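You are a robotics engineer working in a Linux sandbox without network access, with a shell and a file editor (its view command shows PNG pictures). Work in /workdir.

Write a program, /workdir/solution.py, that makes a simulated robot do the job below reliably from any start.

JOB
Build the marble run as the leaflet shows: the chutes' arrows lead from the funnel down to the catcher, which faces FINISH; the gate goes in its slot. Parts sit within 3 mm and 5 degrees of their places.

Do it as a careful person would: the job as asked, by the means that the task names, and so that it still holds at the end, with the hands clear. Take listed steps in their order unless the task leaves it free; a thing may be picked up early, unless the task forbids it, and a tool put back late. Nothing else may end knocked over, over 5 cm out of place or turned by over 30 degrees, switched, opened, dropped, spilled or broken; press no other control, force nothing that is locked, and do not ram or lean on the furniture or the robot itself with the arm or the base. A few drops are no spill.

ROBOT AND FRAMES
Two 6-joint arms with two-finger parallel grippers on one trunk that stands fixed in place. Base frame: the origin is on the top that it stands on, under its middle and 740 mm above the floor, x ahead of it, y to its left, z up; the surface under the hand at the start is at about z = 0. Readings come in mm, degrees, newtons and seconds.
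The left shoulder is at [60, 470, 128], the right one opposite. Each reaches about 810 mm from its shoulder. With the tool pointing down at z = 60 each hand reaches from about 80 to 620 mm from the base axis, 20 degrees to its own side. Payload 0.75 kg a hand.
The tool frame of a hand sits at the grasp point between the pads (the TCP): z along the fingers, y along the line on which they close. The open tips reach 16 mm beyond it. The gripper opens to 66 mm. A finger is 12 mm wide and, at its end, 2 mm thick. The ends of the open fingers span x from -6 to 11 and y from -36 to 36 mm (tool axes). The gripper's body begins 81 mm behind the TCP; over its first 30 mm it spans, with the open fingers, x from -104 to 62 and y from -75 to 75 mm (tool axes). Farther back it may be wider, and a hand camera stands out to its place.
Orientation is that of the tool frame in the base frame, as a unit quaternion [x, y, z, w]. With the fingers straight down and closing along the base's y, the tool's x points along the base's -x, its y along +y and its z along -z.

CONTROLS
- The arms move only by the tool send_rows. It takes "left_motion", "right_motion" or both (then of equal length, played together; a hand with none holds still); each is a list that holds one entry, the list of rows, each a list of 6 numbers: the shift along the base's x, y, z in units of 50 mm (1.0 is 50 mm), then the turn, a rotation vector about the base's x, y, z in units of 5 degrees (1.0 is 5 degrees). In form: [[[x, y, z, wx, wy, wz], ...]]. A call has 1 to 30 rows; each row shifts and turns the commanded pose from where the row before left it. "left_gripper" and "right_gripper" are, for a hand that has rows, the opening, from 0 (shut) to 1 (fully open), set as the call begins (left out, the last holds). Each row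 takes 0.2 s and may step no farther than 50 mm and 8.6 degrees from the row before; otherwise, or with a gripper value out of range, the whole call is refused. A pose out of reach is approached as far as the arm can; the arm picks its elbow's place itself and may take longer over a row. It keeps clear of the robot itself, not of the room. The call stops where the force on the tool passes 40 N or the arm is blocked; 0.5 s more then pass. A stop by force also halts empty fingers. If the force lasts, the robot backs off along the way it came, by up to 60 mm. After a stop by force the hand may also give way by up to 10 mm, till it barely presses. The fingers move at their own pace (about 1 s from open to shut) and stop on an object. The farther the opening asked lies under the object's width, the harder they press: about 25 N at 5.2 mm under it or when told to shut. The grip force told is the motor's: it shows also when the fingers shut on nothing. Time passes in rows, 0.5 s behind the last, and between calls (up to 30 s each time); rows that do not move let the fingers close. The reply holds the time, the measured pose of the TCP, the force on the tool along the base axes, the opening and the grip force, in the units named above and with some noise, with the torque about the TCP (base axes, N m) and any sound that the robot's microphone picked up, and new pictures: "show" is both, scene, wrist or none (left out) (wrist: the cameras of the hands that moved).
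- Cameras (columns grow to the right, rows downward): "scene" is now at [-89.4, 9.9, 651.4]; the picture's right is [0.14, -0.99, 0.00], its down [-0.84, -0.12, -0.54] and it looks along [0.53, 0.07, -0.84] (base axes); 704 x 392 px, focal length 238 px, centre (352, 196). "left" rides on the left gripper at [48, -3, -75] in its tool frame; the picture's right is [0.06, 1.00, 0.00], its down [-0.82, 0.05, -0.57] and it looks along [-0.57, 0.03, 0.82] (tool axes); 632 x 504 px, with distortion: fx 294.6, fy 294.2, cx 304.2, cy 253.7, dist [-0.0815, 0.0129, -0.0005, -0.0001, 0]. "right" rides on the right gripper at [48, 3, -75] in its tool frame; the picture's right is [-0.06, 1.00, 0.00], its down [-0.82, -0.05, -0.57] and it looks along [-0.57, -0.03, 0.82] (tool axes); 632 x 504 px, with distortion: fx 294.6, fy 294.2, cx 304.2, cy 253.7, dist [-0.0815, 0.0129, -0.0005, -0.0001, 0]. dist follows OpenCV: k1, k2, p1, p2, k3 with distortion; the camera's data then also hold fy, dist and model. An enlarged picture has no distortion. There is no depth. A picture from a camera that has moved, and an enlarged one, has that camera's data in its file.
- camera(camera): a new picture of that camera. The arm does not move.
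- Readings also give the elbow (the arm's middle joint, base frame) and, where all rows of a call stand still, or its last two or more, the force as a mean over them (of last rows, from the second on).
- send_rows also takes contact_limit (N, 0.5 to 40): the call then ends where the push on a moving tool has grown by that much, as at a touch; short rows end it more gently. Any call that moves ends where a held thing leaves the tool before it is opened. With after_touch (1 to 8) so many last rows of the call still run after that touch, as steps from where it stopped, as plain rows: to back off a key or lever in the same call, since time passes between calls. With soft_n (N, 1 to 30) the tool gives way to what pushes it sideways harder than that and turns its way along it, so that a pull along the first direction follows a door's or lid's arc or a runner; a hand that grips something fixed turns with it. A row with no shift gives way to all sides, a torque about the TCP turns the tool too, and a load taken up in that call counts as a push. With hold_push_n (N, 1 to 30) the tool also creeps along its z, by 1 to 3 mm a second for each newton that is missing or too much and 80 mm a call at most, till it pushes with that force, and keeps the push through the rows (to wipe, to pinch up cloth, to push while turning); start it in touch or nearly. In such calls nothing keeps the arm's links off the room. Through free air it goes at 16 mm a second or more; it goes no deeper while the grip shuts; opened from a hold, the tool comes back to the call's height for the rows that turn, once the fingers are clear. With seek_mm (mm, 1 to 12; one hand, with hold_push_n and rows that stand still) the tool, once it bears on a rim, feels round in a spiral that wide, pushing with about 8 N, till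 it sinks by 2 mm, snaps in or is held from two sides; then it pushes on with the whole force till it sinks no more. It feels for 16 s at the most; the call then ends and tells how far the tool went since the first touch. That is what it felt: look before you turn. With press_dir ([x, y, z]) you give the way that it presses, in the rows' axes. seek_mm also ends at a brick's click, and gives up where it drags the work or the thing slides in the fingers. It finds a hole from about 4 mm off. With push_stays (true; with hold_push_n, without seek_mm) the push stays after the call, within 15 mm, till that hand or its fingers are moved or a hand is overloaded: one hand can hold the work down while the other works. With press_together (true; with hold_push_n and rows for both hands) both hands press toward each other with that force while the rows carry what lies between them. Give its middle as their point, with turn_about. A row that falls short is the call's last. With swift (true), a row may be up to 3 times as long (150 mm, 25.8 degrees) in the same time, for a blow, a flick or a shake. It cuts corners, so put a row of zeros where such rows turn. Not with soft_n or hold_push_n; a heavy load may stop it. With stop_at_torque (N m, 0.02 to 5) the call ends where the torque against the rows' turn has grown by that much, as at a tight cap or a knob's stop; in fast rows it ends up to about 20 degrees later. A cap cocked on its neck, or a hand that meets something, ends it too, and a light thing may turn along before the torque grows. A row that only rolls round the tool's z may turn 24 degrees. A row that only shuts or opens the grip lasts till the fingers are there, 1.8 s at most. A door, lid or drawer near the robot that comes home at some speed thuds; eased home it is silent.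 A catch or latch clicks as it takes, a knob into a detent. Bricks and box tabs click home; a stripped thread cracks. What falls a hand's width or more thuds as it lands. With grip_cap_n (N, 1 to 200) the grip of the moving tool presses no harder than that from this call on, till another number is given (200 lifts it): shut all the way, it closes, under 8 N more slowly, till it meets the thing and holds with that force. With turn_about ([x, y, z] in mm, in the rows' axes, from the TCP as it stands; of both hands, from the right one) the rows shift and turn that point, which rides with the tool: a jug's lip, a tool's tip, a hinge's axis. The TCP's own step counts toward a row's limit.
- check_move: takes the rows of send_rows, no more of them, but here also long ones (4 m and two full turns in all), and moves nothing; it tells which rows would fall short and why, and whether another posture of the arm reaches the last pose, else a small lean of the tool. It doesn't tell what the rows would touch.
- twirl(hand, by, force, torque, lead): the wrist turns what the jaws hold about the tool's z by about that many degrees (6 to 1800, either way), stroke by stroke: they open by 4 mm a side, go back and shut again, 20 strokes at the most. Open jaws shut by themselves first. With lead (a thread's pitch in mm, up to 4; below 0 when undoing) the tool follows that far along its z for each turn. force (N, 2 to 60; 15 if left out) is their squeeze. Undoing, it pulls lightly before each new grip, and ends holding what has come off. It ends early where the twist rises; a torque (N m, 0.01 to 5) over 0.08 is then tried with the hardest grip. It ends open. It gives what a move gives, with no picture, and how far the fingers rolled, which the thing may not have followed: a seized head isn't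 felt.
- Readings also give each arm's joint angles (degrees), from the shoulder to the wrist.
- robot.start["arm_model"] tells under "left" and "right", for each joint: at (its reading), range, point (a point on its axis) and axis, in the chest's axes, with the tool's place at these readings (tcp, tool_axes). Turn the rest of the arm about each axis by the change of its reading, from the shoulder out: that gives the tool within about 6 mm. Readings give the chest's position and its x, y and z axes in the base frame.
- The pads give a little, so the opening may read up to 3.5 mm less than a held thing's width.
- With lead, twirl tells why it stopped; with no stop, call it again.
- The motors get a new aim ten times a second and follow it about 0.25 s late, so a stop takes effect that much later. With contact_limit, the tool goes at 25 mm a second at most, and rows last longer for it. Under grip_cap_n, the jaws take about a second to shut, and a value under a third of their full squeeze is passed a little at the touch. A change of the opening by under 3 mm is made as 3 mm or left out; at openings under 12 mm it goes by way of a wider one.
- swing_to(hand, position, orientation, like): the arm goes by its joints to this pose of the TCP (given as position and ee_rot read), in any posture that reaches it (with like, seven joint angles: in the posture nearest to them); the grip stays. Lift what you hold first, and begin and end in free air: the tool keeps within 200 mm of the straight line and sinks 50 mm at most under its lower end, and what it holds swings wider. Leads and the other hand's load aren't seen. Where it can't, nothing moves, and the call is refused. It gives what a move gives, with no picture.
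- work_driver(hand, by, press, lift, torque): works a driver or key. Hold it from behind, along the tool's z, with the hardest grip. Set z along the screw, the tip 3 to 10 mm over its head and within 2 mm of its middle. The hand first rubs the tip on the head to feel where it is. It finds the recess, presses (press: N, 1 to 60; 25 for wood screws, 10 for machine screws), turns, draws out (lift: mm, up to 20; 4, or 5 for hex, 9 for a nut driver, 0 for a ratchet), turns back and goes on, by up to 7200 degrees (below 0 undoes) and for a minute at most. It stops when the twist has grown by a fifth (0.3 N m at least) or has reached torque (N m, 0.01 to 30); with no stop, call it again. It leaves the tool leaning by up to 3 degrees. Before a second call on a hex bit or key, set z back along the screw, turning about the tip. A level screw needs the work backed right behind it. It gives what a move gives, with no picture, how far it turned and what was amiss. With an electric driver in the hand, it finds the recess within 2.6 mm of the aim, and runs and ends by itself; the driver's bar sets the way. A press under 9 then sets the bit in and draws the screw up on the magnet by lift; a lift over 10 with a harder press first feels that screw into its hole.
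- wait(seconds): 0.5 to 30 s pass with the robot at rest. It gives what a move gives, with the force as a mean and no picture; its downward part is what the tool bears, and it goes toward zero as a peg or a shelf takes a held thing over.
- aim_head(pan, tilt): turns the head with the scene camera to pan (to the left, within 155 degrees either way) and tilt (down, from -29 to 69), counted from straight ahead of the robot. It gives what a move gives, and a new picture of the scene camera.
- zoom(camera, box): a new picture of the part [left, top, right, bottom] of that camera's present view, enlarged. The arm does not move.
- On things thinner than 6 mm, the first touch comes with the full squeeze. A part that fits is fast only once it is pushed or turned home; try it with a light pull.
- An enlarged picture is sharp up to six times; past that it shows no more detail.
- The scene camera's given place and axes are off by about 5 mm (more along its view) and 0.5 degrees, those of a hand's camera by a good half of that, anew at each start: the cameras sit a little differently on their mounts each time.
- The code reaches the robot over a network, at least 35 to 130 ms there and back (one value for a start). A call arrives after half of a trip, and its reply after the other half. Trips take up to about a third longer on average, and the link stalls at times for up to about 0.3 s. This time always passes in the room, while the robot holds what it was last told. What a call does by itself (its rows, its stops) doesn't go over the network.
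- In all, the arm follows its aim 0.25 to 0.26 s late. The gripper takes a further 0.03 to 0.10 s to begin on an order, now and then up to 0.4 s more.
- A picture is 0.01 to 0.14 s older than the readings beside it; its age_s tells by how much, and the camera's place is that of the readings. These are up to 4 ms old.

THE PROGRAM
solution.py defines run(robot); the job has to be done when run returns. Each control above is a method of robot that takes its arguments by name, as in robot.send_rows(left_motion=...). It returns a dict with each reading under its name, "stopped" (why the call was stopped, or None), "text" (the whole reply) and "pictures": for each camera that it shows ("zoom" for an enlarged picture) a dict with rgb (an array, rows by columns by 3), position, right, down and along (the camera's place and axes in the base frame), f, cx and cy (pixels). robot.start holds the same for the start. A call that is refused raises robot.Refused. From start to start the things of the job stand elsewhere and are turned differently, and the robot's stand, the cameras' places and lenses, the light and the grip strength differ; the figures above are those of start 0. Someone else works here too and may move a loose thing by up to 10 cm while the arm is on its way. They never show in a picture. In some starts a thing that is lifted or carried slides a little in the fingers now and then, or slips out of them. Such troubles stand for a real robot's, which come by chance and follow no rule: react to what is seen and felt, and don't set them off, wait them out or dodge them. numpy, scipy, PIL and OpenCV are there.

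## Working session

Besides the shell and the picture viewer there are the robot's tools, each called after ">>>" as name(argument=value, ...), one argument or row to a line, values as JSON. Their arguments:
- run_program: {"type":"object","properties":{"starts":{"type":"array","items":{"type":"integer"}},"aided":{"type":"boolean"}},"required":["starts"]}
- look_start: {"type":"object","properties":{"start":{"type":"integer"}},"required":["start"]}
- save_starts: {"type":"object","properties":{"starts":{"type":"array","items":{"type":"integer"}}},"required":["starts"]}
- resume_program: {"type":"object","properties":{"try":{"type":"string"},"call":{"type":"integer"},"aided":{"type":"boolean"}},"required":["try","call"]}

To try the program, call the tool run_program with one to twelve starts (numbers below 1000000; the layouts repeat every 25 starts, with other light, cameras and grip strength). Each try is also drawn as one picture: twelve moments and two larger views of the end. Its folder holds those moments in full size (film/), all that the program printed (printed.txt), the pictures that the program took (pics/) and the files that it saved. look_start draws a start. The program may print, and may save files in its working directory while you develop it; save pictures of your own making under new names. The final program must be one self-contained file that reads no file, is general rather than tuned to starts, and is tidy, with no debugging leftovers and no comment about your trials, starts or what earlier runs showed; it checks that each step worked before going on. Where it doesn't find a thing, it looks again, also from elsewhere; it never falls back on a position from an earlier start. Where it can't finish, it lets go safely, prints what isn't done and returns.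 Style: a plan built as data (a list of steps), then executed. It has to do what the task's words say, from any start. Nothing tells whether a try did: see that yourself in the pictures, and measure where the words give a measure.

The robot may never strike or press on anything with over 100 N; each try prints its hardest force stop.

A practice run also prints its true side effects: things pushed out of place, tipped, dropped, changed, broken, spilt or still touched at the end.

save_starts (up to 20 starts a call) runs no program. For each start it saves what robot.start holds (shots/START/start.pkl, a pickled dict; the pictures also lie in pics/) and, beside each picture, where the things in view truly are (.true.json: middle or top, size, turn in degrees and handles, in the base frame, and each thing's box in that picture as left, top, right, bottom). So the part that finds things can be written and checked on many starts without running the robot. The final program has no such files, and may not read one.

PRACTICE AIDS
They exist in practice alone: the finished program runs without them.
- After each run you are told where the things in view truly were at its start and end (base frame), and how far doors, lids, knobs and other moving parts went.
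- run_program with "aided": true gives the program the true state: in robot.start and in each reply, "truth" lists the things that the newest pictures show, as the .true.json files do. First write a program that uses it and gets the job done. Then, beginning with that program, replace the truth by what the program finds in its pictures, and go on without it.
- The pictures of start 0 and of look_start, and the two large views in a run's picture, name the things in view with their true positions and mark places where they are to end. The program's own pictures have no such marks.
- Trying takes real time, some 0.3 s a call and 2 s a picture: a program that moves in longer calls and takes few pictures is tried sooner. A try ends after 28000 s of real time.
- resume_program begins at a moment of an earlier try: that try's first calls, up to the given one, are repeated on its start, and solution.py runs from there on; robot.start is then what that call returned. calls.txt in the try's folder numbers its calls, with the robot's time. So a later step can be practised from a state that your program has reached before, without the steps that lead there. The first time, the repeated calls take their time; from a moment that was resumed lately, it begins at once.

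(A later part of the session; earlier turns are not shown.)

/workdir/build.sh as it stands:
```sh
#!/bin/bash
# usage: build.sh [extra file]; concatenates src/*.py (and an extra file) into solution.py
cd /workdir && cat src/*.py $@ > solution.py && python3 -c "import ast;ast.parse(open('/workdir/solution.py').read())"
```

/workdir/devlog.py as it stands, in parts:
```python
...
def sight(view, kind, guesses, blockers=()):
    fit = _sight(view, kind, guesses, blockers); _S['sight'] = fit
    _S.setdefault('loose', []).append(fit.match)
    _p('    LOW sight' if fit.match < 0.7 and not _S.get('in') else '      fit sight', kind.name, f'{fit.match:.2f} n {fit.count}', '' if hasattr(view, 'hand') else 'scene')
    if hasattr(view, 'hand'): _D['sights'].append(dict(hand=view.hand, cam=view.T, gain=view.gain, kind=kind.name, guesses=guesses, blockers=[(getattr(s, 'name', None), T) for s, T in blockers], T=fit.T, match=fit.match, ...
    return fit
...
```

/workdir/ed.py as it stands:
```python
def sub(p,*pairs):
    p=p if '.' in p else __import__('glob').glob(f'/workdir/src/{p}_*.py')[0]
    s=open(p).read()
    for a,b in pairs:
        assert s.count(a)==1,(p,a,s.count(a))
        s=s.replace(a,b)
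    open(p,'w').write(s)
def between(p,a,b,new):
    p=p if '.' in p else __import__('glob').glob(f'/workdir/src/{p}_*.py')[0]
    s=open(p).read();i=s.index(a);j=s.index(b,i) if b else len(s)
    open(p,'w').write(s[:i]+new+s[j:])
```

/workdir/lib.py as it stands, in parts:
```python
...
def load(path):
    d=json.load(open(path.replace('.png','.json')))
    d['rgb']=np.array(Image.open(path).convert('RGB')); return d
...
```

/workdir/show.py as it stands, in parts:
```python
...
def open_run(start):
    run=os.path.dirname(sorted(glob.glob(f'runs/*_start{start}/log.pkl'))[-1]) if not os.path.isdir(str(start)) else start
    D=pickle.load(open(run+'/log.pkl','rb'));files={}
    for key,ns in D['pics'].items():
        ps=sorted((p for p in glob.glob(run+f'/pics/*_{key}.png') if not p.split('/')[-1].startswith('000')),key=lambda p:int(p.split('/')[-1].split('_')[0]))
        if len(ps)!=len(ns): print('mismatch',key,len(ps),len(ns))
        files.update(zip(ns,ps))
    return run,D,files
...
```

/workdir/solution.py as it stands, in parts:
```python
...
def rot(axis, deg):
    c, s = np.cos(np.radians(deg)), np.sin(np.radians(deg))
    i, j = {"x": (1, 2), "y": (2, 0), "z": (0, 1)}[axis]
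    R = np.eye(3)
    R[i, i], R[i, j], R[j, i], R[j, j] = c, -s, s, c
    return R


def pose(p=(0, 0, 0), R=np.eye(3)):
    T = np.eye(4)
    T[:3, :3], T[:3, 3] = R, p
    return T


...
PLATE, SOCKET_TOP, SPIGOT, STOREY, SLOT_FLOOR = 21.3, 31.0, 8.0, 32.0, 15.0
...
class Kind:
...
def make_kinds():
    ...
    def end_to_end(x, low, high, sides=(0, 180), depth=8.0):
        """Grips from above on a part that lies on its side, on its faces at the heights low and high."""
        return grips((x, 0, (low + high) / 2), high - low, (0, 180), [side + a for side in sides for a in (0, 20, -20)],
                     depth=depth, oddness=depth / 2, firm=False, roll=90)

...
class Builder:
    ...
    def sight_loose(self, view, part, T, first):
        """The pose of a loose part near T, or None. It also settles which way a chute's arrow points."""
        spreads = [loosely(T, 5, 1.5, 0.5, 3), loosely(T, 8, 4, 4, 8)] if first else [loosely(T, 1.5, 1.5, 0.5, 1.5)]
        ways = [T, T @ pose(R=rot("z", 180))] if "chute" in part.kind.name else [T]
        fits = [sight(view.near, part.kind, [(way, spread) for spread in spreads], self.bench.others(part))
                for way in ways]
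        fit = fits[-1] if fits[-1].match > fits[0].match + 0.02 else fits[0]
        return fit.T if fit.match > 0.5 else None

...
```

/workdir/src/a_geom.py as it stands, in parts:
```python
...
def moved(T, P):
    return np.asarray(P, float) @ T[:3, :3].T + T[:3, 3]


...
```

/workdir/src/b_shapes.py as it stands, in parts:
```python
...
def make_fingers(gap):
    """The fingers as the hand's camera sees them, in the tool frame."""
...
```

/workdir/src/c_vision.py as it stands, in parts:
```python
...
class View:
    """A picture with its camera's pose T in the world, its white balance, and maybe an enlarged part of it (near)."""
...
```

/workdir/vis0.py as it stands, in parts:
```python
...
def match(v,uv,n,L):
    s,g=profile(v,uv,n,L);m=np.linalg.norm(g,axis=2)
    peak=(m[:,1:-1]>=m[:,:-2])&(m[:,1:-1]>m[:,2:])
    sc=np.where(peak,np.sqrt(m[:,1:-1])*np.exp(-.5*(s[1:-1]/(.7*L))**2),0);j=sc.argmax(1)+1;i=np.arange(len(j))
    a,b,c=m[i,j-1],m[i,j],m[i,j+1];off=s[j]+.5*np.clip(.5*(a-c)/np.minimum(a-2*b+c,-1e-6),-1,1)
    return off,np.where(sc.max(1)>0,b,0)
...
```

```bash
cd /workdir && cat src/d_bench.py; cat t83.py; cat replay.py
```

```text
# ---------------------------------------------------------------- the parts and the bench

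WALL, WORK_RADIUS = 3.0, 700.0
LIKELY, CERTAIN = 0.62, 0.85  # merits of a find


@dataclass(eq=False)
class Grip:
    """The tool's pose in the part's frame, the part's width there, and how far the grip is from the plainest one.

    A grip that is not firm serves only to shift a part or to turn it over.
    """
    T: np.ndarray
    width: float
    oddness: float = 0.0
    firm: bool = True

    @property
    def opening(self):
        return min(self.width + 14, 66)

    def way_in(self, tool):
        """The poses on the way down to that of the tool: a grip that turns a part over comes in along the fingers."""
        back = tool @ pose((0, 0, -14))
        return [] if self.firm else [shifted(back, 20 * UP), back]

    def squared(self, hold):
        """A part's pose in the tool frame, less the shifts and turns that the pads leave no room for."""
        return twist(untwist(hold @ self.T) * [1, 0, 1, 0, 1, 0]) @ inv(self.T)


@dataclass(eq=False)
class Kind:
    """A sort of part: rests are the ways it can lie, the usual one first; twins are turns that leave it the same."""
    name: str
    shape: Shape
    rests: list
    twins: list
    grips: list

    def __post_init__(self):
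        self.grips = [grip for grip in self.grips if grip.width == WALL or self.shape.clearance(
            placed(grip.T, np.vstack(hand_balls(grip.opening)))) > (2 if grip.firm else 0.3)]
        corners = self.shape.corners()
        self.middle = (corners.min(0) + corners.max(0)) / 2
        self.radius, self.girth = np.linalg.norm(corners - self.middle, axis=1).max(), np.ptp(corners, axis=0).min()
        self.balls = np.c_[corners[::3], np.zeros(len(corners[::3]))]
        self.feet = corners[corners[:, 2] < 0.1]

    def lying(self, rest, yaw, place):
        """Its pose at rest with its middle over a place on a level surface."""
        T = pose(R=rot("z", yaw) @ rest) @ pose(-self.middle)
        return shifted(T, place - UP * moved(T, self.shape.corners())[:, 2].min())

    def slant(self, grip, rests):
        """How far from straight down (0) towards level (1) a grip at best comes to a part that lies in those ways."""
        turns = [rest @ twin[:3, :3] @ grip.T[:3, :3] for rest in rests for twin in self.twins]
        return min((1 + R[2, 2] for R in turns if abs(R[2, 1]) < 0.3), default=1)

    def yaws(self, rest, step):
        alike = len(self.twins) if abs(rest[2, 2]) > 0.99 else 1
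        return np.arange(0, 360 / alike, step if alike <= 2 else 360)


def grips(point, width, yaws, leans, depth=6.0, plainest=0.0, oddness=0.0, firm=True, roll=0.0):
    """Grips on a point of the part, which comes to lie depth beyond the TCP; a roll of 90 closes along its z.

    A positive lean brings the camera down, where it sees less.
    """
    return [Grip(pose(point, rot("x", roll)) @ pointing((0, 0, 0), yaw, lean) @ pose((-3.5, 0, -depth)), width,
                 oddness + firm * ((lean - plainest) / (17 if lean > plainest else 30)) ** 2, firm)
            for yaw in yaws for lean in leans]


def both_ways(*angles):
    return [sign * a for a in angles for sign in (1, -1)]


def make_kinds():
    upright, over = np.eye(3), rot("y", 180)
    same, round_about = [np.eye(4)], [pose(R=rot("z", yaw)) for yaw in range(0, 360, 15)]
    leans, from_below = [0, *both_ways(10, 20, 30, 40, 50)], both_ways(130, 135, 140)

    def on_a_side(roll=0.0):
        return [rot("x", side * 90) @ rot("z", -side * roll) for side in (1, -1)]

    def by_the_spigot(x, yaws):
        return grips((x, 0, 0), 29.2, yaws, from_below + [180], depth=11, oddness=8, firm=False)

    def lengthwise(x, trough):
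        """Grips on the cup or the spigot at x; the trough leaves the cup towards the sign of trough."""
        return (grips((x - 0.9 * trough, 0, 37), 36.2, (90, -90), both_ways(40, 45, 50), oddness=8, firm=False)
                + by_the_spigot(x, (90, -90)))

    def end_to_end(x, low, high, sides=(0, 180), depth=8.0):
        """Grips from above on a part that lies on its side, on its faces at the heights low and high."""
        return grips((x, 0, (low + high) / 2), high - low, (0, 180), [side + a for side in sides for a in (0, 20, -20)],
                     depth=depth, oddness=depth / 2, firm=False, roll=90)

    def by_the_wall(radius, rim):
        return [grip for y in both_ways(radius)
                for grip in grips((0, y, rim - 5), WALL, [0], leans[:7], depth=10, oddness=9, firm=False)]

    kinds = [
        Kind("funnel", make_funnel(), [upright, rot("y", 55), rot("y", 88), over], round_about,
             grips((0, 0, 25), 56.8, [0], leans) + grips((0, 0, 25), 56.8, [0], from_below, depth=9, firm=False)
             + by_the_spigot(0, [0]) + by_the_wall(26.9, 32)),
        Kind("catcher", make_catcher(), [upright, *on_a_side(8.6), over], same,
             grips((0, 0, 24), 38, (0, 180), leans) + grips((0, 0, 24), 38, both_ways(35, 145), leans[:7], oddness=1)
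             + grips((33, 0, 16.5), 22, (0, 180), leans, oddness=4) + lengthwise(0, 1)
             + end_to_end(0, 0, 40) + end_to_end(36, SPIGOT, 24.5)),
        Kind("column", make_column(), [upright, rot("y", 90), over], round_about,
             grips((0, 0, 24), 38, [0], leans + [-60])
             + grips((0, 0, 24), 38, [0], from_below + both_ways(90), firm=False)
             + by_the_wall(17.7, 40) + end_to_end(0, 0, 40, sides=[0])),
        Kind("gate", make_gate(), [rot("y", 90), rot("x", 90), over], [np.eye(4), pose(R=rot("z", 180))],
             [grip for yaw, width in ((0, 21), (90, 14))
              for grip in grips((0, 0, 26), width, [yaw], (-55, -60, -65, -70), depth=13.5, plainest=-65,
                                oddness=yaw / 45)
              + grips((0, 0, 26), width, [yaw], both_ways(75, 90, 105, 135), depth=13.5, firm=False)]
             + grips((0, 0, 16.4), 33, (0, 180), range(0, 180, 15), depth=12.5, oddness=4, firm=False, roll=90))]
    for colour in ("blue", "red", "purple", "green"):
        slotted = colour == "green"
        kinds.append(Kind(colour + " chute", make_chute(colour, slotted), [upright, *on_a_side(), over], same,
                          grips((0, 0, 16.5), 27.8 if slotted else 22, (0, 180), leans)
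                          + lengthwise(65, -1) + lengthwise(-65, 1)
                          + end_to_end(0, SPIGOT, 26.75) + end_to_end(0, SPIGOT, 26.75, depth=20.5)))
    return {kind.name: kind for kind in kinds}


@dataclass(eq=False)
class Part:
    """A part at pose T; merit is how well the picture showed it, and nil where it has to be found anew."""
    kind: Kind
    T: np.ndarray
    seated: bool = False
    of_use: bool = True
    merit: float = 1.0

    @property
    def middle(self):
        return moved(self.T, self.kind.middle)

    def is_like(self, other):
        """Whether the other is of this kind and in this pose, as nearly as two views agree."""
        return (other.kind is self.kind and np.linalg.norm(other.middle - self.middle) < 15
                and abs(other.T[:3, 2] @ self.T[:3, 2]) > 0.9)

    def apart_from(self, others, view):
        """Whether no part of its kind is where it is, or right before or behind it in the view."""
        ray = (self.middle - view.T[:3, 3]) / np.linalg.norm(self.middle - view.T[:3, 3])
        offsets = [other.middle - self.middle for other in others if other.kind is self.kind]
        return all(np.linalg.norm(d) > 22 and np.linalg.norm(np.cross(d, ray)) > 10 for d in offsets)


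def level(T):
    return pose((*T[:2, 3], 0), rot("z", heading(T[:, 0])))


def loosely(T, across, up, tilt, turn):
    """A spread given along the world's axes, in the frame of a thing at pose T."""
    R = np.square(T[:3, :3].T)
    return np.sqrt(np.r_[R @ np.square([across, across, up]), R @ np.square([tilt, tilt, turn])])


def pixels_of(mask, stride):
    return stride * np.argwhere(mask[::stride, ::stride])[:, ::-1]


def sight(view, kind, guesses, blockers=()):
    """The best fit of a part near one of the guesses (pose, spread); a later, different one has to be much better."""
    best = None
    for T, spread in guesses:
        local = view.around(moved(T, kind.middle), kind.radius + 3 * max(spread[:3]) + 6)
        fit = locate(local, kind.shape, T, np.array(spread), blockers)
        best = best or fit
        margin = min(0.02 + 0.015 * np.linalg.norm(difference(fit.T, best.T)), 0.12)
        if fit.match * min((fit.count + 1) / (best.count + 1), 1) > best.match + margin:
            best = fit
        if best.match > 0.8:
            break
    return best


class Bench:
    """What stands where. The world frame is the base frame, set level on the top by the sight of the board."""

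    def __init__(self, kinds):
        self.kinds, self.parts, self.clutter = kinds, [], Shape()
        self.board_shape, self.leaflet_shape, self.robot_shape = make_board(), make_leaflet(), make_robot()
        self.board = self.leaflet = self.view = self.top = None
        self.base, self.wall, self.vacated = np.eye(4), np.inf, []

    def fixtures(self):
        return [(self.robot_shape, self.base)] + [(self.leaflet_shape, self.leaflet)] * (self.leaflet is not None)

    def loose(self, name=None):
        return [part for part in self.parts if not part.seated and name in (None, part.kind.name)]

    def structure(self, parts=None):
        """Those parts, or else the board with all that is built on it, in the board's frame."""
        shape = Shape()
        if not parts:
            shape.include(self.board_shape, np.eye(4))
        for part in parts or [part for part in self.parts if part.seated]:
            shape.include(part.kind.shape, inv(self.board) @ part.T)
        return shape

    def others(self, *without):
        return [(part.kind.shape, part.T) for part in self.parts if part not in without]

    def obstacles(self, without=None):
        shape = Shape()
        for other, T in self.fixtures() + [(self.board_shape, self.board)] + self.others(without):
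            shape.include(other, T)
        shape.box((min(self.wall, 900), -1500, 0), (1500, 1500, 1000))
        return shape

    def forget(self, part):
        """Note that a part is no longer where it was."""
        self.parts.remove(part)
        self.vacated.append(part)

    def over_board(self, P, margin=0.0):
        return abs(moved(inv(self.board), P)[..., :2]).max(-1) < 114.6 + margin

    def on_top(self, P):
        """Which points are over the top, and near enough to the board to be no part of someone else's work."""
        near = np.linalg.norm(P[:, :2] - self.board[:2, 3], axis=1) < WORK_RADIUS
        return near & ((P[:, :2] @ self.top[:, :2].T + self.top[:, 2]).max(1) < 0)

    def is_clear(self, p, radius, parts=()):
        """Whether a ball at p is outside the robot, the leaflet and those parts."""
        things = [*self.fixtures(), *parts]
        return all(shape.clearance(np.r_[moved(inv(T), p), radius][None]) > 0 for shape, T in things)

    def find_board(self, view):
        """Find the board, and put the view's camera and colours right by it."""
        grey = cv2.erode(view.mask("grey").astype(np.uint8), np.ones((61, 61), np.uint8))
        seeds = view.on_level(pixels_of(grey, 6), PLATE) - PLATE * UP
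        seeds = seeds[(seeds[:, 0] > 100) & (seeds[:, 0] < 560) & (abs(seeds[:, 1]) < 350)]
        built = self.board is not None
        shape = self.structure() if built else self.board_shape
        turns = [pose(R=rot("z", yaw)) for yaw in range(0, 360, 6)]
        guesses = [self.board] * built + search(view, self.board_shape, seeds, turns, "grey", 8, 5)
        fits = [locate(view.around(moved(T, shape.corners()), 35), shape, T, (6, 6, 5, 0.5, 0.5, 3)) for T in guesses]
        best = max(fits, key=lambda fit: fit.match, default=Fit(None))
        if best.match < 0.55:
            return False
        if not built:
            self.board = level(best.T)
        elif np.linalg.norm(difference(best.T, self.board)) > 12:
            self.move_board(level(best.T))
        view.T = self.board @ inv(best.T) @ view.T
        view.balance(self.board, self.others())
        return True

    def move_board(self, T):
        for part in self.parts:
            if part.seated:
                part.T = T @ inv(self.board) @ part.T
        self.board = T

    def find_surroundings(self, view):
        """Find the top's outline, the wall behind it and the leaflet."""
        P = view.on_level(pixels_of(opened(view.mask("wood"), 15), 8), 0)
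        P = P[(abs(P[:, :2]) < 1000).all(1)]
        self.top, self.wall = ConvexHull(P[:, :2]).equations, np.percentile(P[abs(P[:, 1]) < 600, 0], 99.8)
        white = opened(view.mask("white"), 5)
        seeds = view.on_level(pixels_of(grown(white, 2) & grown(~white, 2), 3), 0)
        seeds = seeds[(seeds[:, 0] > self.board[0, 3]) & (seeds[:, 0] < self.wall - 60) & (abs(seeds[:, 1]) < 400)]
        turns = [pose(R=rot("z", yaw)) for yaw in range(-30, 31, 3)]
        shape = self.leaflet_shape
        fits = [locate(view.around(moved(T, shape.corners()), 35), shape, T, (6, 6, 2, 0.3, 1, 2))
                for T in search(view, shape, seeds, turns, None, 8, 6)]
        best = max(fits, key=lambda fit: fit.match, default=Fit(None))
        if best.match > 0.45:
            self.leaflet = level(best.T)

    def guesses(self, view, kind, rest, count, known, places):
        """Poses in which parts that lie that way may be in the view: on the top, on the board or atop the places."""
        scale, colour = view.scale(view.on_level(view.centre, 0)[0]), kind.shape.colour
        mask = grown(opened(view.mask(colour), 2), scale * (10 if colour == "white" else 2))
        uv = pixels_of(mask, max(int(2 * scale), 1))
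        if not len(uv):
            return []
        turns = [kind.lying(rest, yaw, np.zeros(3)) for yaw in kind.yaws(rest, 8 if kind.radius > 50 else 15)]
        lift = moved(turns[0], kind.middle)
        on_table, on_plate = (view.on_level(uv, z + lift[2]) for z in (0, PLATE))
        seeds = [on_table[~self.over_board(on_table)], on_plate[self.over_board(on_plate)]]
        for place in places:
            atop = view.on_level(uv, place[2, 3] + SPIGOT - 1 + lift[2])
            seeds.append(atop[np.linalg.norm(atop[:, :2] - place[:2, 3], axis=1) < 35])
        seeds = np.vstack(seeds)
        seeds = seeds[self.on_top(seeds)]
        return search(view, kind.shape, seeds[view.sees(seeds, known)] - lift, turns, colour,
                      4 if kind.radius > 25 else 2.5, 4 + 2 * count)

    def candidates(self, view, kind, rests, count, places):
        """Merits and poses of parts that may lie in those ways; a doubtful one may also be leaning on something."""
        known = self.fixtures() + self.others()

        def fit_near(T, *spread):
            local = view.around(moved(T, kind.middle), kind.radius + 3 * spread[0] + 16)
            return locate(local, kind.shape, T, loosely(T, *spread), known, False)

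        def leaning(fit):
            for _ in range(3):
                last, fit = fit, fit_near(fit.T, 7, 7, 9, 6)
                if not last.match + 0.03 < fit.match < 0.9:
                    break
            return fit.match - 0.12, fit.T

        guesses = [T for rest in rests for T in self.guesses(view, kind, rest, count, known, places)]
        flat = sorted((fit_near(T, 3, 1.5, 0.7, 5) for T in [*guesses, *places]), key=lambda fit: -fit.match)
        doubtful = [fit for fit in flat[:count + 3] if 0.25 < fit.match < 0.8]
        return sorted([*((fit.match, fit.T) for fit in flat), *map(leaning, doubtful)], key=lambda pair: -pair[0])

    def find(self, view, kind, count, places=(), doubted=(), least=LIKELY):
        """Add up to count parts of a kind from the view, passing over those that are like the doubted ones."""
        found = []
        for rests in (kind.rests[:1], kind.rests[1:]):
            if len(found) == count:
                break
            for merit, T in self.candidates(view, kind, rests, count - len(found), places):
                part = Part(kind, T, merit=merit)
                if (merit > least and len(found) < count and self.is_clear(part.middle, kind.girth / 2 - 6)
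                        and part.apart_from([*self.parts, *doubted], view)):
                    found.append(part)
                    self.parts.append(part)
        return found

    def find_clutter(self, view):
        """Whatever else lies about, as low prisms."""
        odd = ~view.mask("wood")
        for shape, T in self.others():
            odd &= ~grown(view.silhouette(shape, T), 4)
        self.clutter = Shape()
        for contour in cv2.findContours(opened(odd, 9).astype(np.uint8), cv2.RETR_LIST, cv2.CHAIN_APPROX_NONE)[0]:
            P = view.on_level(contour[::4, 0], 5)
            if len(P) > 8 and 10 < np.ptp(P[:, :2], axis=0).max() < 110 and self.on_top(P).all():
                self.clutter.piece(np.vstack([P - 5 * UP, P + 11 * UP]))

    def unseen_places(self):
        """Places short of the leaflet that something hides from the scene camera, the widest patches' middles first."""
        P = np.array(list(itertools.product(np.arange(-140, self.board[0, 3] + 190, 30), range(-720, 721, 30), [10.0])))
        P[self.over_board(P), 2] += PLATE
        P = P[self.on_top(P) & [self.is_clear(p, 12, self.others()) for p in P]]
        u, v = np.clip(np.rint(self.view.pixels(P)), 0, self.view.size - 1).astype(int).T
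        bare = self.view.mask("wood")[v, u] | self.over_board(P, 10)
        P = P[~(bare & self.view.sees(P, self.others()))]
        width = (np.linalg.norm(P[:, None] - P, axis=2) < 65).sum(1)
        return P[np.argsort(np.linalg.norm(P - self.board[:3, 3], axis=1) - 30 * np.minimum(width, 9))]
from replay import *
run='runs/041_start7518';B=rebuild(run);b=B.bench;K=b.kinds['gate'];set_done(B,10);ims=[]
def turned(T):
    m=moved(T,K.middle);return pose(m,rot('z',180))@pose(-m)@T
v=scene(B,run,2)
c=b.candidates(v,K,K.rests[:1],1,())[:3];print('scene',[(round(m,2),np.round(moved(T,K.middle)).tolist(),round(heading(T[:3,2]))) for m,T in c])
ims.append(crop(v,K.shape,c[0][1],200))
P={n:(cam,p) for n,cam,p in pictures(run)}
for n in (265,267,282,284,373,392):
    arm=B.arms[P[n][0]=='right'];view=hand_view(arm,P[n][1],35)
    near=View(load(P[n+1][1]),arm.gain);near.T,near.blockers=view.T@inv(view.told)@near.told,view.blockers
    p=near.on_level(np.median(pixels_of(opened(near.mask('yellow'),5),2),0),7)[0]
    fits=[sight(near,K,[(T,loosely(T,5,1.5,.5,10))]) for yaw in range(0,360,30) for T in [K.lying(K.rests[0],yaw,np.zeros(3))] for T in [shifted(T,(p-moved(T,K.middle))*[1,1,0])]]
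    f=max(fits,key=lambda f:f.match);T=turned(f.T);g=sight(near,K,[(T,loosely(T,5,1.5,.5,3)),(T,loosely(T,8,4,4,8))])
    print(n,'best %.2f n%d head %d | turned %.2f n%d'%(f.match,f.count,heading(f.T[:3,2]),g.match,g.count))
    if n in (265,282): ims+=[crop(near,K.shape,f.T,200),crop(near,K.shape,g.T,200)]
sheet(ims,5)
"""Rebuild a Builder from the pictures of a clean run (first scene + calibration views)."""
from lib import *
from t33 import first_scene
class R:
    def __init__(s,n): s.start=pickle.load(open(f'shots/{n}/start.pkl','rb'))
def pictures(run):
    ps=sorted(glob.glob(run+'/pics/*.png'),key=lambda p:int(p.split('/')[-1].split('_')[0]))
    return [(int(p.split('/')[-1].split('_')[0]),p.split('_')[-1][:-4],p) for p in ps if not p.split('/')[-1].startswith('000')]
def hand_view(arm,p,gap=66):
    pic=load(p);arm.picture=pic;arm.gap=gap;arm.q=solve_joints(arm.shoulder,View(pic).told@inv(arm.mount));return arm.look()
def rebuild(run):
    B=Builder(R(int(run.split('start')[1])%25));b=B.bench
    b.view=first_scene(run,0);b.find_board(b.view);b.find_surroundings(b.view)
    for arm in B.arms:
        spread=np.array([22,22,8,3,3,3])
        for n,cam,p in [x for x in pictures(run) if x[1]==arm.side][:7]:
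            view=hand_view(arm,p);fit=Fit(b.board)
            for shrink in (1,.5,.25):
                if fit.match<.8: fit=max(fit,locate(view,b.board_shape,fit.T,shrink*spread/(1+len(arm.sights))),key=lambda f:f.match)
            if fit.match>.6: arm.learn_errors(view,b.board,fit);view.balance(fit.T,[]);arm.gain=view.gain
    b.base=pose(np.mean([a.base[:3,3] for a in B.arms],axis=0))
    return B
def set_done(B,k):
    b=B.bench;b.parts=[];B.done={}
    for st in PLAN[:k]:
        B.done[st]=Part(b.kinds[st.kind],b.board@st.goal(),True);b.parts.append(B.done[st])
def scene(B,run,k):
    v=first_scene(run,k);B.bench.find_board(v);B.bench.view=v;return v
```

```bash
cd /workdir && python3 - <<'E'
from ed import *
sub('d',('''    """A sort of part: rests are the ways it can lie, the usual one first; twins are turns that leave it the same."""
    name: str
    shape: Shape
    rests: list
    twins: list
    grips: list
''','''    """A sort of part: rests are the ways it can lie, the usual one first; twins are turns that leave it the same.

    Turned end for end about the axis named by reversal, it looks much the same, to within doubt of a fit's match.
    """
    name: str
    shape: Shape
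    rests: list
    twins: list
    grips: list
    reversal: str = ""
    doubt: float = 0.0
'''),
('''    def slant(self, grip, rests):''','''    def reversed(self, T):
        return T @ pose(self.middle, rot(self.reversal, 180)) @ pose(-self.middle)

    def slant(self, grip, rests):'''),
('''range(0, 180, 15), depth=12.5, oddness=4, firm=False, roll=90))]''','''range(0, 180, 15), depth=12.5, oddness=4, firm=False, roll=90),
             reversal="x", doubt=0.08)]'''),
('''end_to_end(0, SPIGOT, 26.75, depth=20.5)))''','''end_to_end(0, SPIGOT, 26.75, depth=20.5),
                          reversal="z", doubt=0.02))'''))
sub('g',('''It also settles which way a chute's arrow points."""''','''It also settles which end of a chute or the gate is which."""'''),
('''        ways = [T, T @ pose(R=rot("z", 180))] if "chute" in part.kind.name else [T]
''','''        ways = [T, part.kind.reversed(T)] if part.kind.reversal else [T]
'''),
('''fits[0].match + 0.02 else''','''fits[0].match + part.kind.doubt else'''))
E
./build.sh; awk 'length>120' solution.py; ls runs | tail -50 | tr '\n' ' '; python3 -c "
from lib import *
K=make_kinds()
for n in ('gate','blue chute','green chute'): print(K[n].middle)"; cat devlog.py | head -60
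```

```text
029_start312 033_start1001 033_start1006 033_start1038 033_start1051 033_start1055 033_start312 034_start202 034_start210 034_start219 034_start221 035_start400 035_start401 035_start402 035_start403 035_start404 035_start405 036_start406 036_start407 036_start408 036_start409 036_start410 036_start411 036_start412 037_start413 037_start414 037_start415 037_start416 037_start417 037_start418 038_start419 038_start420 038_start421 038_start422 038_start423 038_start424 039_start421 040_start504 040_start506 040_start510 040_start513 040_start519 040_start521 041_start7500 041_start7501 041_start7507 041_start7515 041_start7518 041_start7522 042_start7507 [ 0.   0.  16.4]
[ 0.  0. 20.]
[ 0.  0. 20.]


# ======== development logging (not part of the final program)
import pickle as _pk, time as _time, traceback as _tb
np.set_printoptions(precision=1, suppress=True, linewidth=250)
_D = dict(sights=[], pics={}, fits=[], looks=[], scenes=[], states=[]); _S = dict(n=0, t=_time.time(), clock=0, pic=0, npic=0, mov=0)
_F = open('log.txt', 'w')
def _p(*a): print(f"[{_S['n']:3d} {_S['clock']:4.0f}s]", *a, file=_F, flush=True)
Arm.force = property(lambda a: np.array(_S['last'].get(a.side + '_mean force', _S['last'][a.side + '_contact_force'])))
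class _Robot:
    def __init__(s, r): s._r = r; s.start = r.start; s.Refused = r.Refused
    def __getattr__(s, k):
        f = getattr(s._r, k)
        def g(**kw):
            t = _time.time(); r = f(**kw); _S['n'] += 1; _S['clock'] = r.get('clock', _S['clock']); _S['last'] = r
            _S['pic' if r['pictures'] else 'mov'] += _time.time() - t; _S['npic'] += bool(r['pictures'])
            for key in r['pictures']: _D['pics'].setdefault(key, []).append(_S['n']); r['pictures'][key]['n'] = _S['n']
            if r.get('stopped') or any('out of reach' in x for x in r): _p('  STOP', r.get('stopped'), [(x, r[x]) for x in r if 'out of reach' in x])
            snd = [l for l in r['text'].split('\n') if 'sound' in l or 'hear' in l or 'microph' in l]
            if snd: _p('  SOUND', snd)
            return r
        return g
def _wrap(cls, name, after=None, before=None):
    f = getattr(cls, name)
    def g(s, *a, **k):
        if before: before(s, *a, **k)
        t = _time.process_time(); r = f(s, *a, **k)
        if after: after(s, r, _time.process_time() - t, *a, **k)
        return r
    setattr(cls, name, g)
_locate = locate
def locate(view, shape, guess, spread, blockers=(), expected=True):
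    fit = _locate(view, shape, guess, spread, blockers, expected); colour = shape.colour
    if hasattr(view, 'hand'):
        P, D = outline(view, shape, fit.T, blockers)
        _D['fits'].append(dict(n=view.hand[0], colour=colour, match=fit.match, count=fit.count, guess=guess, T=fit.T, cam=view.T, uv=(view.pixels(moved(fit.T, P)) - view.centre).astype(np.float32)))
        _p('      fit', colour, f'{fit.match:.2f}', fit.count, untwist(inv(guess) @ fit.T))
    return fit
_sight = sight
_vi = View.__init__
def _view(s, picture, *a): _vi(s, picture, *a); s.n = picture.get('n', 0)
View.__init__ = _view
def _lk(arm, v, t, *a):
    for x in (v, v.near): x.hand = x.n, arm.side, round(arm.gap + 4 * bool(arm.held)), arm.tool
_wrap(Arm, 'look', _lk)
_wrap(Kind, '__post_init__', lambda k, r, t: setattr(k.shape, 'name', k.name))
def sight(view, kind, guesses, blockers=()):
    fit = _sight(view, kind, guesses, blockers); _S['sight'] = fit
    _S.setdefault('loose', []).append(fit.match)
    _p('    LOW sight' if fit.match < 0.7 and not _S.get('in') else '      fit sight', kind.name, f'{fit.match:.2f} n {fit.count}', '' if hasattr(view, 'hand') else 'scene')
    if hasattr(view, 'hand'): _D['sights'].append(dict(hand=view.hand, cam=view.T, gain=view.gain, kind=kind.name, guesses=guesses, blockers=[(getattr(s, 'name', None), T) for s, T in blockers], T=fit.T, match=fit.match, count=fit.count))
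    return fit
def _parts(ps): return ' '.join(f"{p.kind.name.split()[0]}({p.middle[0]:.0f},{p.middle[1]:.0f},{p.middle[2]:.0f}{'' if p.T[2,2]>.95 else ' t%.0f'%angle(p.T[:3,2],UP)})" for p in ps)
def _surv(s, r, t):
    b = s.bench; _p('survey', f'{t:.0f}s', 'board', untwist(b.board)[[0, 1, 5]], 'leaflet', None if b.leaflet is None else untwist(b.leaflet)[[0, 1, 5]], 'wall', round(b.wall), 'done', len(s.done), 'missing', s.missing(), '|', _parts(b.loose()))
    _D['scenes'].append((_S['n'], b.view.T, b.board, b.leaflet, b.top, b.wall, [(p.kind.name, p.T, p.seated) for p in b.parts]))
_wrap(Builder, 'survey', _surv)
_wrap(Bench, 'find', lambda s, r, t, view, kind, *a, **k: hasattr(view, 'hand') and _p('  hand search', kind.name, f'{t:.0f}s', _parts(r)))
_wrap(Builder, 'calibrate', lambda s, r, t, arm: _p('calibrated', arm.side, len(arm.sights), arm.errors, 'lens', untwist(inv(arm.mount) @ arm.lens)[:3]))
def _mv(s, m, t, step):
```

```bash
cd /workdir && ls runs/*/log.pkl | wc -l; ls runs/*/log.pkl | tail -40 | tr '\n' ' '; ls t*.py | tr '\n' ' '; grep -l "'sights'" *.py; sed -n 60,120p devlog.py
```

```text
69
runs/024_start135/log.pkl runs/024_start136/log.pkl runs/024_start137/log.pkl runs/024_start140/log.pkl runs/024_start141/log.pkl runs/024_start142/log.pkl runs/024_start163/log.pkl runs/025_start132/log.pkl runs/025_start144/log.pkl runs/025_start145/log.pkl runs/025_start146/log.pkl runs/025_start147/log.pkl runs/025_start148/log.pkl runs/025_start149/log.pkl runs/025_start150/log.pkl runs/027_start132/log.pkl runs/027_start149/log.pkl runs/027_start151/log.pkl runs/027_start153/log.pkl runs/027_start155/log.pkl runs/027_start156/log.pkl runs/027_start157/log.pkl runs/027_start158/log.pkl runs/028_start202/log.pkl runs/028_start208/log.pkl runs/028_start210/log.pkl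 runs/028_start215/log.pkl runs/028_start219/log.pkl runs/033_start1001/log.pkl runs/033_start1006/log.pkl runs/033_start1038/log.pkl runs/033_start1051/log.pkl runs/033_start1055/log.pkl runs/033_start312/log.pkl runs/034_start202/log.pkl runs/034_start210/log.pkl runs/034_start219/log.pkl runs/034_start221/log.pkl runs/039_start421/log.pkl runs/042_start7507/log.pkl t1.py t10.py t11.py t12.py t13.py t14.py t15.py t16.py t17.py t18.py t19.py t2.py t20.py t21.py t22.py t23.py t24.py t25.py t26.py t27.py t28.py t29.py t3.py t30.py t31.py t32.py t33.py t34.py t35.py t36.py t37.py t38.py t39.py t4.py t40.py t41.py t42.py t43.py t44.py t45.py t5.py t50.py t51.py t52.py t53.py t54.py t55.py t55o.py t56.py t57.py t58.py t59.py t6.py t60.py t61.py t62.py t63.py t64.py t65.py t66.py t67.py t68.py t7.py t70.py t71.py t72.py t73.py t74.py t75.py t8.py t80.py t81.py t82.py t83.py t9.py tab.py devlog.py
t30.py
t31.py
t40.py
t42.py
t43.py
def _mv(s, m, t, step):
    lean = lambda st: angle(-(st.T @ m.grip.T)[:3, 2], UP)
    _p('MOVE', _parts([m.part]), '->', f'{step.sockets}{step.storey}' if m.final else f'STAGE {untwist(m.put.T)[[0,1]]} t{angle(m.put.T[:3,2],UP):.0f}', m.arm.side, f'cost {m.cost:.1f} ({m.take.cost:.1f},{m.put.cost:.1f}) lean {lean(m.take):.0f},{lean(m.put):.0f} plan {t:.0f}s')
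    _D['states'].append(dict(n=_S['n'], done=[PLAN.index(x) for x in s.done], parts=[(p.kind.name, p.T, p.seated) for p in s.bench.parts], board=s.bench.board, base=s.bench.base,
        arms=[{k: copy.deepcopy(v) for k, v in a.__dict__.items() if k not in ('robot', 'picture', 'held', 'grip', 'keep_out')} for a in s.arms]))
_wrap(Builder, 'next_move', _mv)
def _hd(arm): return untwist(arm.hold @ arm.grip.T)
_wrap(Builder, 'take', lambda s, r, t, m: _p('   taken gap', m.arm.gap, 'hold', _hd(m.arm)) if r else _p('  REPLAN'))
def _sh(s, r, t, arm, view):
    d = untwist(inv(_S['hold']) @ arm.hold)
    if np.linalg.norm(d[:3]) > 3 or np.linalg.norm(d[3:]) > 5: _p('  SLID', d, 'gap', arm.gap)
_wrap(Builder, 'sight_held', _sh, lambda s, arm, view: _S.update(hold=arm.hold))
_wrap(Builder, 'sight_place', lambda s, r, t, *a: _S.update(place=r))
def _off(T): return untwist(inv(_S['place']) @ T)
_wrap(Builder, 'line_up', lambda s, r, t, m, step, aside: _p('   lined up', _off(m.arm.tool @ m.arm.hold), 'hold', _hd(m.arm), 'place-belief', difference(_S['place'], m.put.T)[:3]))
_wrap(Arm, 'reach', lambda arm, r, t, *poses, **k: k.get('free') is False and _p('   pressed', difference(arm.tool, poses[-1])[:3], 'F', arm.force))
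_wrap(Builder, 'press_home', lambda s, r, t, m, *a: _p('   home' if r else '  NOT HOME', _off(m.arm.tool @ m.arm.hold)))
_wrap(Builder, 'seat', lambda s, r, t, m, step: _p('   seated' if step in s.done else '  NOT SEATED', _off(_S['sight'].T), f"{_S['sight'].match:.2f}"))
def _sl(s, r, t, view, part, *a, **k):
    m = sorted(_S['loose']); _S['in'] = False
    if m[-1] < 0.7 or len(m) > 1 and m[-1] - m[-2] < 0.08: _p('    LOW loose', part.kind.name, np.round(np.array(m) * 100))
_wrap(Builder, 'sight_loose', _sl, lambda *a, **k: _S.update({'loose': [], 'in': True}))
_D['joints'] = []
_wrap(Arm, 'learn_sag', None, lambda a, start, ways: _D['joints'].append((a.side, _S['n'], start, a.q, solve_joints(a.shoulder, a.aim), ways, give(a.q)[0] + a.sag, give(a.q)[1], a.held is not None)))
_D['forces'] = []
_wrap(Arm, 'send', lambda a, r, t, *x, **k: _D['forces'].append((a.side, _S['n'], a.q, solve_joints(a.shoulder, a.aim), give(a.q)[0] + a.sag, a.force, np.array(_S['last'].get(a.side + '_wrist_torque', [0, 0, 0])), a.gap)))
def _tr(s, *a): Exception.__init__(s, *a); _p('  TROUBLE', *a)
Trouble.__init__ = _tr
_run = run
def run(robot):
    try: _run(_Robot(robot))
    except Exception: _tb.print_exc(file=_F); print(_tb.format_exc()[-300:])
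    _p('end; real', round(_time.time() - _S['t']), 'cpu', round(_time.process_time()), 'picture calls', _S['npic'], round(_S['pic']), 'other calls', round(_S['mov']))
    _pk.dump(_D, open('log.pkl', 'wb'))
_wrap(Arm, 'falls_short', lambda a, r, t, goal: r and _p('  SHORT', goal - a.q, (a.tool_at(goal) - a.tool)[:3, 3], 'F', a.force, _S['last']['text'][:0]))
```

```bash
cd /workdir && cat t43.py | head -30; grep -n "^def \|^class " lib.py; sed -n 1,60p src/c_vision.py
```

```text
import sys
from lib import *
from show import open_run
np.set_printoptions(precision=1,suppress=True,linewidth=200)
run,D,files=open_run(sys.argv[1]);a,b=map(int,sys.argv[2:4]);step=PLAN[int(sys.argv[4])]
for s in D['sights']:
    n=s['hand'][0]
    f=[f for f in D['fits'] if f['n']==n and f['colour'] is None]
    if a<=n<=b and f:
        P=f[-1]['T']@step.goal()
        print(n,f"{s['match']:.2f} {f[-1]['match']:.2f}",'part in place',untwist(inv(P)@s['T']),'in tool',untwist(inv(s['hand'][3])@s['T'])[:3],'tool in place',untwist(inv(P)@s['hand'][3])[:3],'board',untwist(f[-1]['T']))
5:def load(path):
8:def draw(v,items,k=1,box=None,blockers=(),gamma=1):
17:def crop(v,sh,T,size=400,**kw):
20:def sheet(ims,cols,out='pics/m1.png'):
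24:def toolpose(r,h): return pose(r[h+'_position'],Rotation.from_quat(r[h+'_ee_rot']).as_matrix())
25:def mosaic(tiles):
# ---------------------------------------------------------------- pictures and model fitting

HUES = {"red": (350, 17), "yellow": (42, 64), "green": (115, 160), "teal": (162, 198), "blue": (212, 248),
        "purple": (252, 295)}
PLATE_TINT = np.array([0.965, 1.0, 1.075])


def grown(mask, pixels):
    return cv2.dilate(mask.astype(np.uint8), np.ones((2 * int(pixels) + 1,) * 2, np.uint8)) > 0


def opened(mask, pixels):
    return cv2.morphologyEx(mask.astype(np.uint8), cv2.MORPH_OPEN, np.ones((pixels, pixels), np.uint8)) > 0


def distances(mask):
    return cv2.convertScaleAbs(np.minimum(cv2.distanceTransform((~mask).astype(np.uint8), cv2.DIST_L2, 3), 64), alpha=4)


class View:
    """A picture with its camera's pose T in the world, its white balance, and maybe an enlarged part of it (near)."""

    def __init__(self, picture, gain=np.ones(3)):
        self.rgb, self.gain = np.asarray(picture["rgb"]), gain
        u, _, vt = np.linalg.svd(np.array([picture[k] for k in ("right", "down", "along")]).T)
        self.told = self.T = pose(picture["position"], u @ vt)
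        self.f = np.array([picture["f"], picture.get("fy", picture["f"])])
        self.centre = np.array([picture["cx"], picture["cy"]]) - 0.5
        self.dist = np.array(picture.get("dist", np.zeros(5)), float)
        self.blockers, self.cache, self.near = [], {}, self

    @property
    def size(self):
        return np.array(self.rgb.shape[1::-1])

    @property
    def image(self):
        if "image" not in self.cache:
            self.cache["image"] = cv2.GaussianBlur(16 * np.sqrt(self.rgb.astype(np.float32) + 8), (0, 0), 0.7)
        return self.cache["image"]

    def around(self, P, margin):
        """The part of the picture that shows the points P and what is within margin of them."""
        offsets = margin * np.array(list(itertools.product((-1, 1), repeat=3)))
        uv = self.pixels((np.reshape(P, (-1, 1, 3)) + offsets).reshape(-1, 3))
        low = np.clip(uv.min(0), 0, self.size - 16).astype(int)
        high = np.clip(uv.max(0), low + 16, self.size).astype(int)
        part = copy.copy(self)
        part.rgb, part.centre, part.cache = self.rgb[low[1]:high[1], low[0]:high[0]], self.centre - low, {}
        return part

    def balance(self, board, blockers):
        """Set the white balance by the grey plate of the board, which is at that pose."""
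        P = moved(board, list(itertools.product(range(-90, 91, 10), range(-90, 91, 10), [PLATE])))
        u, v = np.rint(self.pixels(P[self.sees(P, blockers)])).astype(int).T
        rgb = self.rgb[v, u] + 1.0
        if len(rgb) > 20:
            self.gain, self.cache = PLATE_TINT / np.median(rgb / rgb[:, 1:2], axis=0), {}

    def pixels(self, P):
```

```bash
cd /workdir && cat show.py | head -30; cat t42.py | head -30
```

```text
"""show.py START n1 n2 ... : hand pictures of those calls with the fits drawn; env Z=zoom box half size"""
import sys,os,glob,json,pickle,numpy as np,cv2
from PIL import Image
def open_run(start):
    run=os.path.dirname(sorted(glob.glob(f'runs/*_start{start}/log.pkl'))[-1]) if not os.path.isdir(str(start)) else start
    D=pickle.load(open(run+'/log.pkl','rb'));files={}
    for key,ns in D['pics'].items():
        ps=sorted((p for p in glob.glob(run+f'/pics/*_{key}.png') if not p.split('/')[-1].startswith('000')),key=lambda p:int(p.split('/')[-1].split('_')[0]))
        if len(ps)!=len(ns): print('mismatch',key,len(ps),len(ns))
        files.update(zip(ns,ps))
    return run,D,files
def one(n):
    p=files[n];j=json.load(open(p.replace('.png','.json')));im=np.array(Image.open(p).convert('RGB'))
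    Z=int(os.environ.get('Z',0));k=int(os.environ.get('S',400))/(2*Z) if Z else 0.8
    fs=[f for f in D['fits'] if f['n']==n]
    g=float(os.environ.get('G',.8))
    im=cv2.resize((255*(im/255.)**g).astype(np.uint8),None,fx=k,fy=k,interpolation=cv2.INTER_CUBIC)
    c=np.array([j['cx'],j['cy']])-.5;mid=c
    best={}
    for f in fs:
        if f['match']>=best.get(f['colour'],dict(match=-1))['match']: best[f['colour']]=f
    for f in best.values():
        if f['colour'] and len(f['uv']): mid=(f['uv'].min(0)+f['uv'].max(0))/2+c
        if not os.environ.get('RAW'):
            for q in f['uv']+c: cv2.circle(im,tuple(int(x) for x in np.round((q+.5)*k-.5)),1,(255,0,255) if f['colour'] else (0,255,255),-1)
    if Z: im=cv2.getRectSubPix(im,(int(2*Z*k),)*2,tuple(map(float,mid*k)))
    cv2.putText(im,str(n)+' '+' '.join(f"{f['match']:.2f}" for f in best.values()),(5,18),0,.6,(255,255,255),2);return im
if __name__=='__main__':
    run,D,files=open_run(sys.argv[1])
    ims=[one(int(a)) for a in sys.argv[2:]];cols=min(len(ims),int(os.environ.get('C',3)))
import sys,glob,json
from lib import *
from show import open_run
from PIL import Image
np.set_printoptions(precision=2,suppress=True,linewidth=200)
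K=make_kinds()
def load(files,s):
    p=files[s['hand'][0]];j=json.load(open(p.replace('.png','.json')));j['rgb']=np.array(Image.open(p).convert('RGB'))
    v=View(j,s['gain']);v.T=s['cam'];v.blockers=[(make_fingers(s['hand'][2]),s['hand'][3])];return v
xs=np.arange(-41,-13,1.5);marks=np.c_[xs,0*xs,26.75-0.053*xs-12.2]
def white(v,kind,T):
    P=marks[~kind.shape.hides(marks,moved(inv(T),v.T[:3,3]),-0.25)];P=moved(T,P);P=P[v.sees(P)]
    if not len(P): return 0,0
    u,w=np.rint(v.pixels(P)).astype(int).T
    return len(P),int(grown(v.mask('white'),1.5*v.scale(P[0]))[w,u].sum())
for b in sys.argv[1:]:
  for run in sorted(glob.glob(f'runs/{b}_start*')):
    try: run,D,files=open_run(run)
    except Exception: continue
    S=D['sights'];out=[]
    for a,c in zip(S,S[1:]):
        if 'chute' in a['kind'] and a['hand'][0]==c['hand'][0] and a['kind']==c['kind']:
            v=load(files,a);k=K[a['kind']]
            out.append(f"{a['kind'][0]}{a['hand'][0]}:{(a['match']-c['match'])*100:.0f} %d/%d,%d/%d"%(*white(v,k,a['T'])[::-1],*white(v,k,c['T'])[::-1]))
    print(run[5:],' | '.join(out))
```

```bash
cd /workdir && cat > t84.py <<'E'
import sys,glob,json
from lib import *
import lib
from show import open_run
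from PIL import Image
K=make_kinds()['gate']
def ld(files,s):
    p=files[s['hand'][0]];j=json.load(open(p.replace('.png','.json')));j['rgb']=np.array(Image.open(p).convert('RGB'))
    v=View(j,s['gain']);v.T=s['cam'];v.blockers=[(make_fingers(s['hand'][2]),s['hand'][3])];return v
for b in sys.argv[1:]:
  for run in sorted(glob.glob(f'runs/{b}_start*')):
    try: run,D,files=open_run(run)
    except Exception: continue
    out=[]
    for s in D['sights']:
        if s['kind']=='gate' and len(s['guesses'])<=2 and moved(s['T'],K.middle)[2]<45 and s['hand'][0] in files:
            v=ld(files,s);g=s['guesses']
            a=sight(v,K,g);c=sight(v,K,[(K.reversed(T),sp) for T,sp in g])
            out.append(f"{s['hand'][0]}:{a.match:.2f}/{c.match:.2f}"+('!!' if c.match>a.match+.02 else ''))
    print(run[5:],' '.join(out),flush=True)
E
(timeout 500 python3 t84.py 024 025 034 039 > o1.txt 2>&1 &) ; timeout 500 python3 t84.py 027 028 033 042; sleep 5; cat o1.txt
```

```text
027_start132 199:0.86/0.66 201:0.95/0.57
027_start149 180:0.00/0.00 183:0.00/0.00 186:0.75/0.75 188:0.83/0.66 201:0.91/0.69 203:0.88/0.53
027_start151 165:0.77/0.68 167:0.76/0.42 181:0.92/0.63 183:0.94/0.58 185:0.96/0.59
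027_start153 179:0.83/0.57 181:0.95/0.49
027_start155 173:0.91/0.66 175:0.93/0.57 177:0.93/0.53
027_start156 194:0.81/0.80 196:0.79/0.69 209:0.90/0.63 211:0.94/0.54
027_start157 172:0.84/0.67 174:0.96/0.61
027_start158 185:0.87/0.85 187:0.84/0.70 201:0.85/0.64 203:0.96/0.54
028_start202 
028_start208 177:0.78/0.79 179:0.87/0.63 193:0.91/0.64 195:0.88/0.45 197:0.90/0.47 227:0.88/0.43 229:0.85/0.65 231:0.80/0.58 233:0.83/0.66 262:0.83/0.60 264:0.93/0.64 293:0.80/0.55 295:0.88/0.59 308:0.86/0.59 310:0.88/0.42
028_start210 
028_start215 260:0.87/0.71 262:0.84/0.68 292:0.93/0.24 294:0.93/0.32 296:0.96/0.32 336:0.95/0.21 338:0.92/0.12 340:0.91/0.13
028_start219 
033_start1001 156:0.84/0.66 158:0.75/0.52 170:0.88/0.67 172:0.92/0.58 174:0.94/0.62
033_start1006 195:0.85/0.72 197:0.84/0.65 199:0.85/0.62 213:0.92/0.62 215:0.92/0.56
033_start1038 169:0.84/0.71 171:0.95/0.60
033_start1051 174:0.81/0.62 176:0.82/0.44 188:0.86/0.54 190:0.91/0.49 192:0.95/0.51
033_start1055 216:0.91/0.60 218:0.91/0.57 220:0.92/0.49
033_start312 166:0.87/0.65 168:0.92/0.60
042_start7507 187:0.87/0.62 189:0.96/0.60
024_start131 195:0.80/0.66 197:0.90/0.66 210:0.96/0.71 212:0.92/0.61
024_start135 182:0.79/0.83!! 184:0.74/0.50 186:0.73/0.49 199:0.96/0.71 201:0.92/0.61
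024_start136 168:0.87/0.69 170:0.84/0.58 172:0.94/0.59
024_start137 161:0.85/0.66 163:0.97/0.56
024_start140 181:0.85/0.61 183:0.76/0.55 196:0.87/0.59 198:0.89/0.43
024_start141 160:0.81/0.69 162:0.75/0.54 175:0.85/0.57 177:0.89/0.49 179:0.89/0.48 265:0.87/0.60 267:0.91/0.61
024_start142 183:0.85/0.78 185:0.84/0.51 222:0.93/0.61 224:0.93/0.61
024_start163 166:0.85/0.65 168:0.95/0.51
025_start132 
025_start144 171:0.75/0.54 173:0.83/0.57 186:0.91/0.62 188:0.92/0.47 190:0.92/0.41
025_start145 183:0.85/0.65 185:0.84/0.57 198:0.94/0.69 200:0.95/0.63 202:0.95/0.58
025_start146 171:0.85/0.67 173:0.79/0.54 175:0.79/0.52 177:0.80/0.41 191:0.83/0.57 193:0.85/0.39
025_start147 174:0.87/0.65 176:0.81/0.63 189:0.89/0.58 191:0.94/0.54
025_start148 182:0.82/0.58 184:0.73/0.61 197:0.92/0.67 199:0.91/0.57
025_start149 
025_start150 185:0.86/0.68 187:0.76/0.48 201:0.92/0.64 203:0.91/0.54 205:0.88/0.49
034_start202 412:0.80/0.67 414:0.72/0.54 430:0.96/0.65 432:0.94/0.59 434:0.95/0.61
034_start210 231:0.78/0.79 233:0.71/0.57 235:0.75/0.61 249:0.83/0.57 251:0.92/0.44 253:0.92/0.41 282:0.81/0.68 284:0.70/0.45 296:0.91/0.61 298:0.91/0.32
034_start219 
034_start221 281:0.86/0.73 283:0.77/0.50 298:0.87/0.54 300:0.87/0.42
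039_start421 174:0.79/0.80 176:0.70/0.44 191:0.88/0.70 193:0.92/0.52
```

```bash
cd /workdir && ./build.sh && cp -r src bak/src_8 && cp solution.py bak/solution_8.py && grep -c . solution.py && tail -12 solution.py
```

```text
1625
            except Trouble as trouble:
                print("Trouble:", trouble)


def run(robot):
    builder = Builder(robot)
    builder.build()
    builder.finish()
    for step in builder.pending():
        print("Not done:", step)
    if not builder.pending():
        print("The marble run is built.")
```

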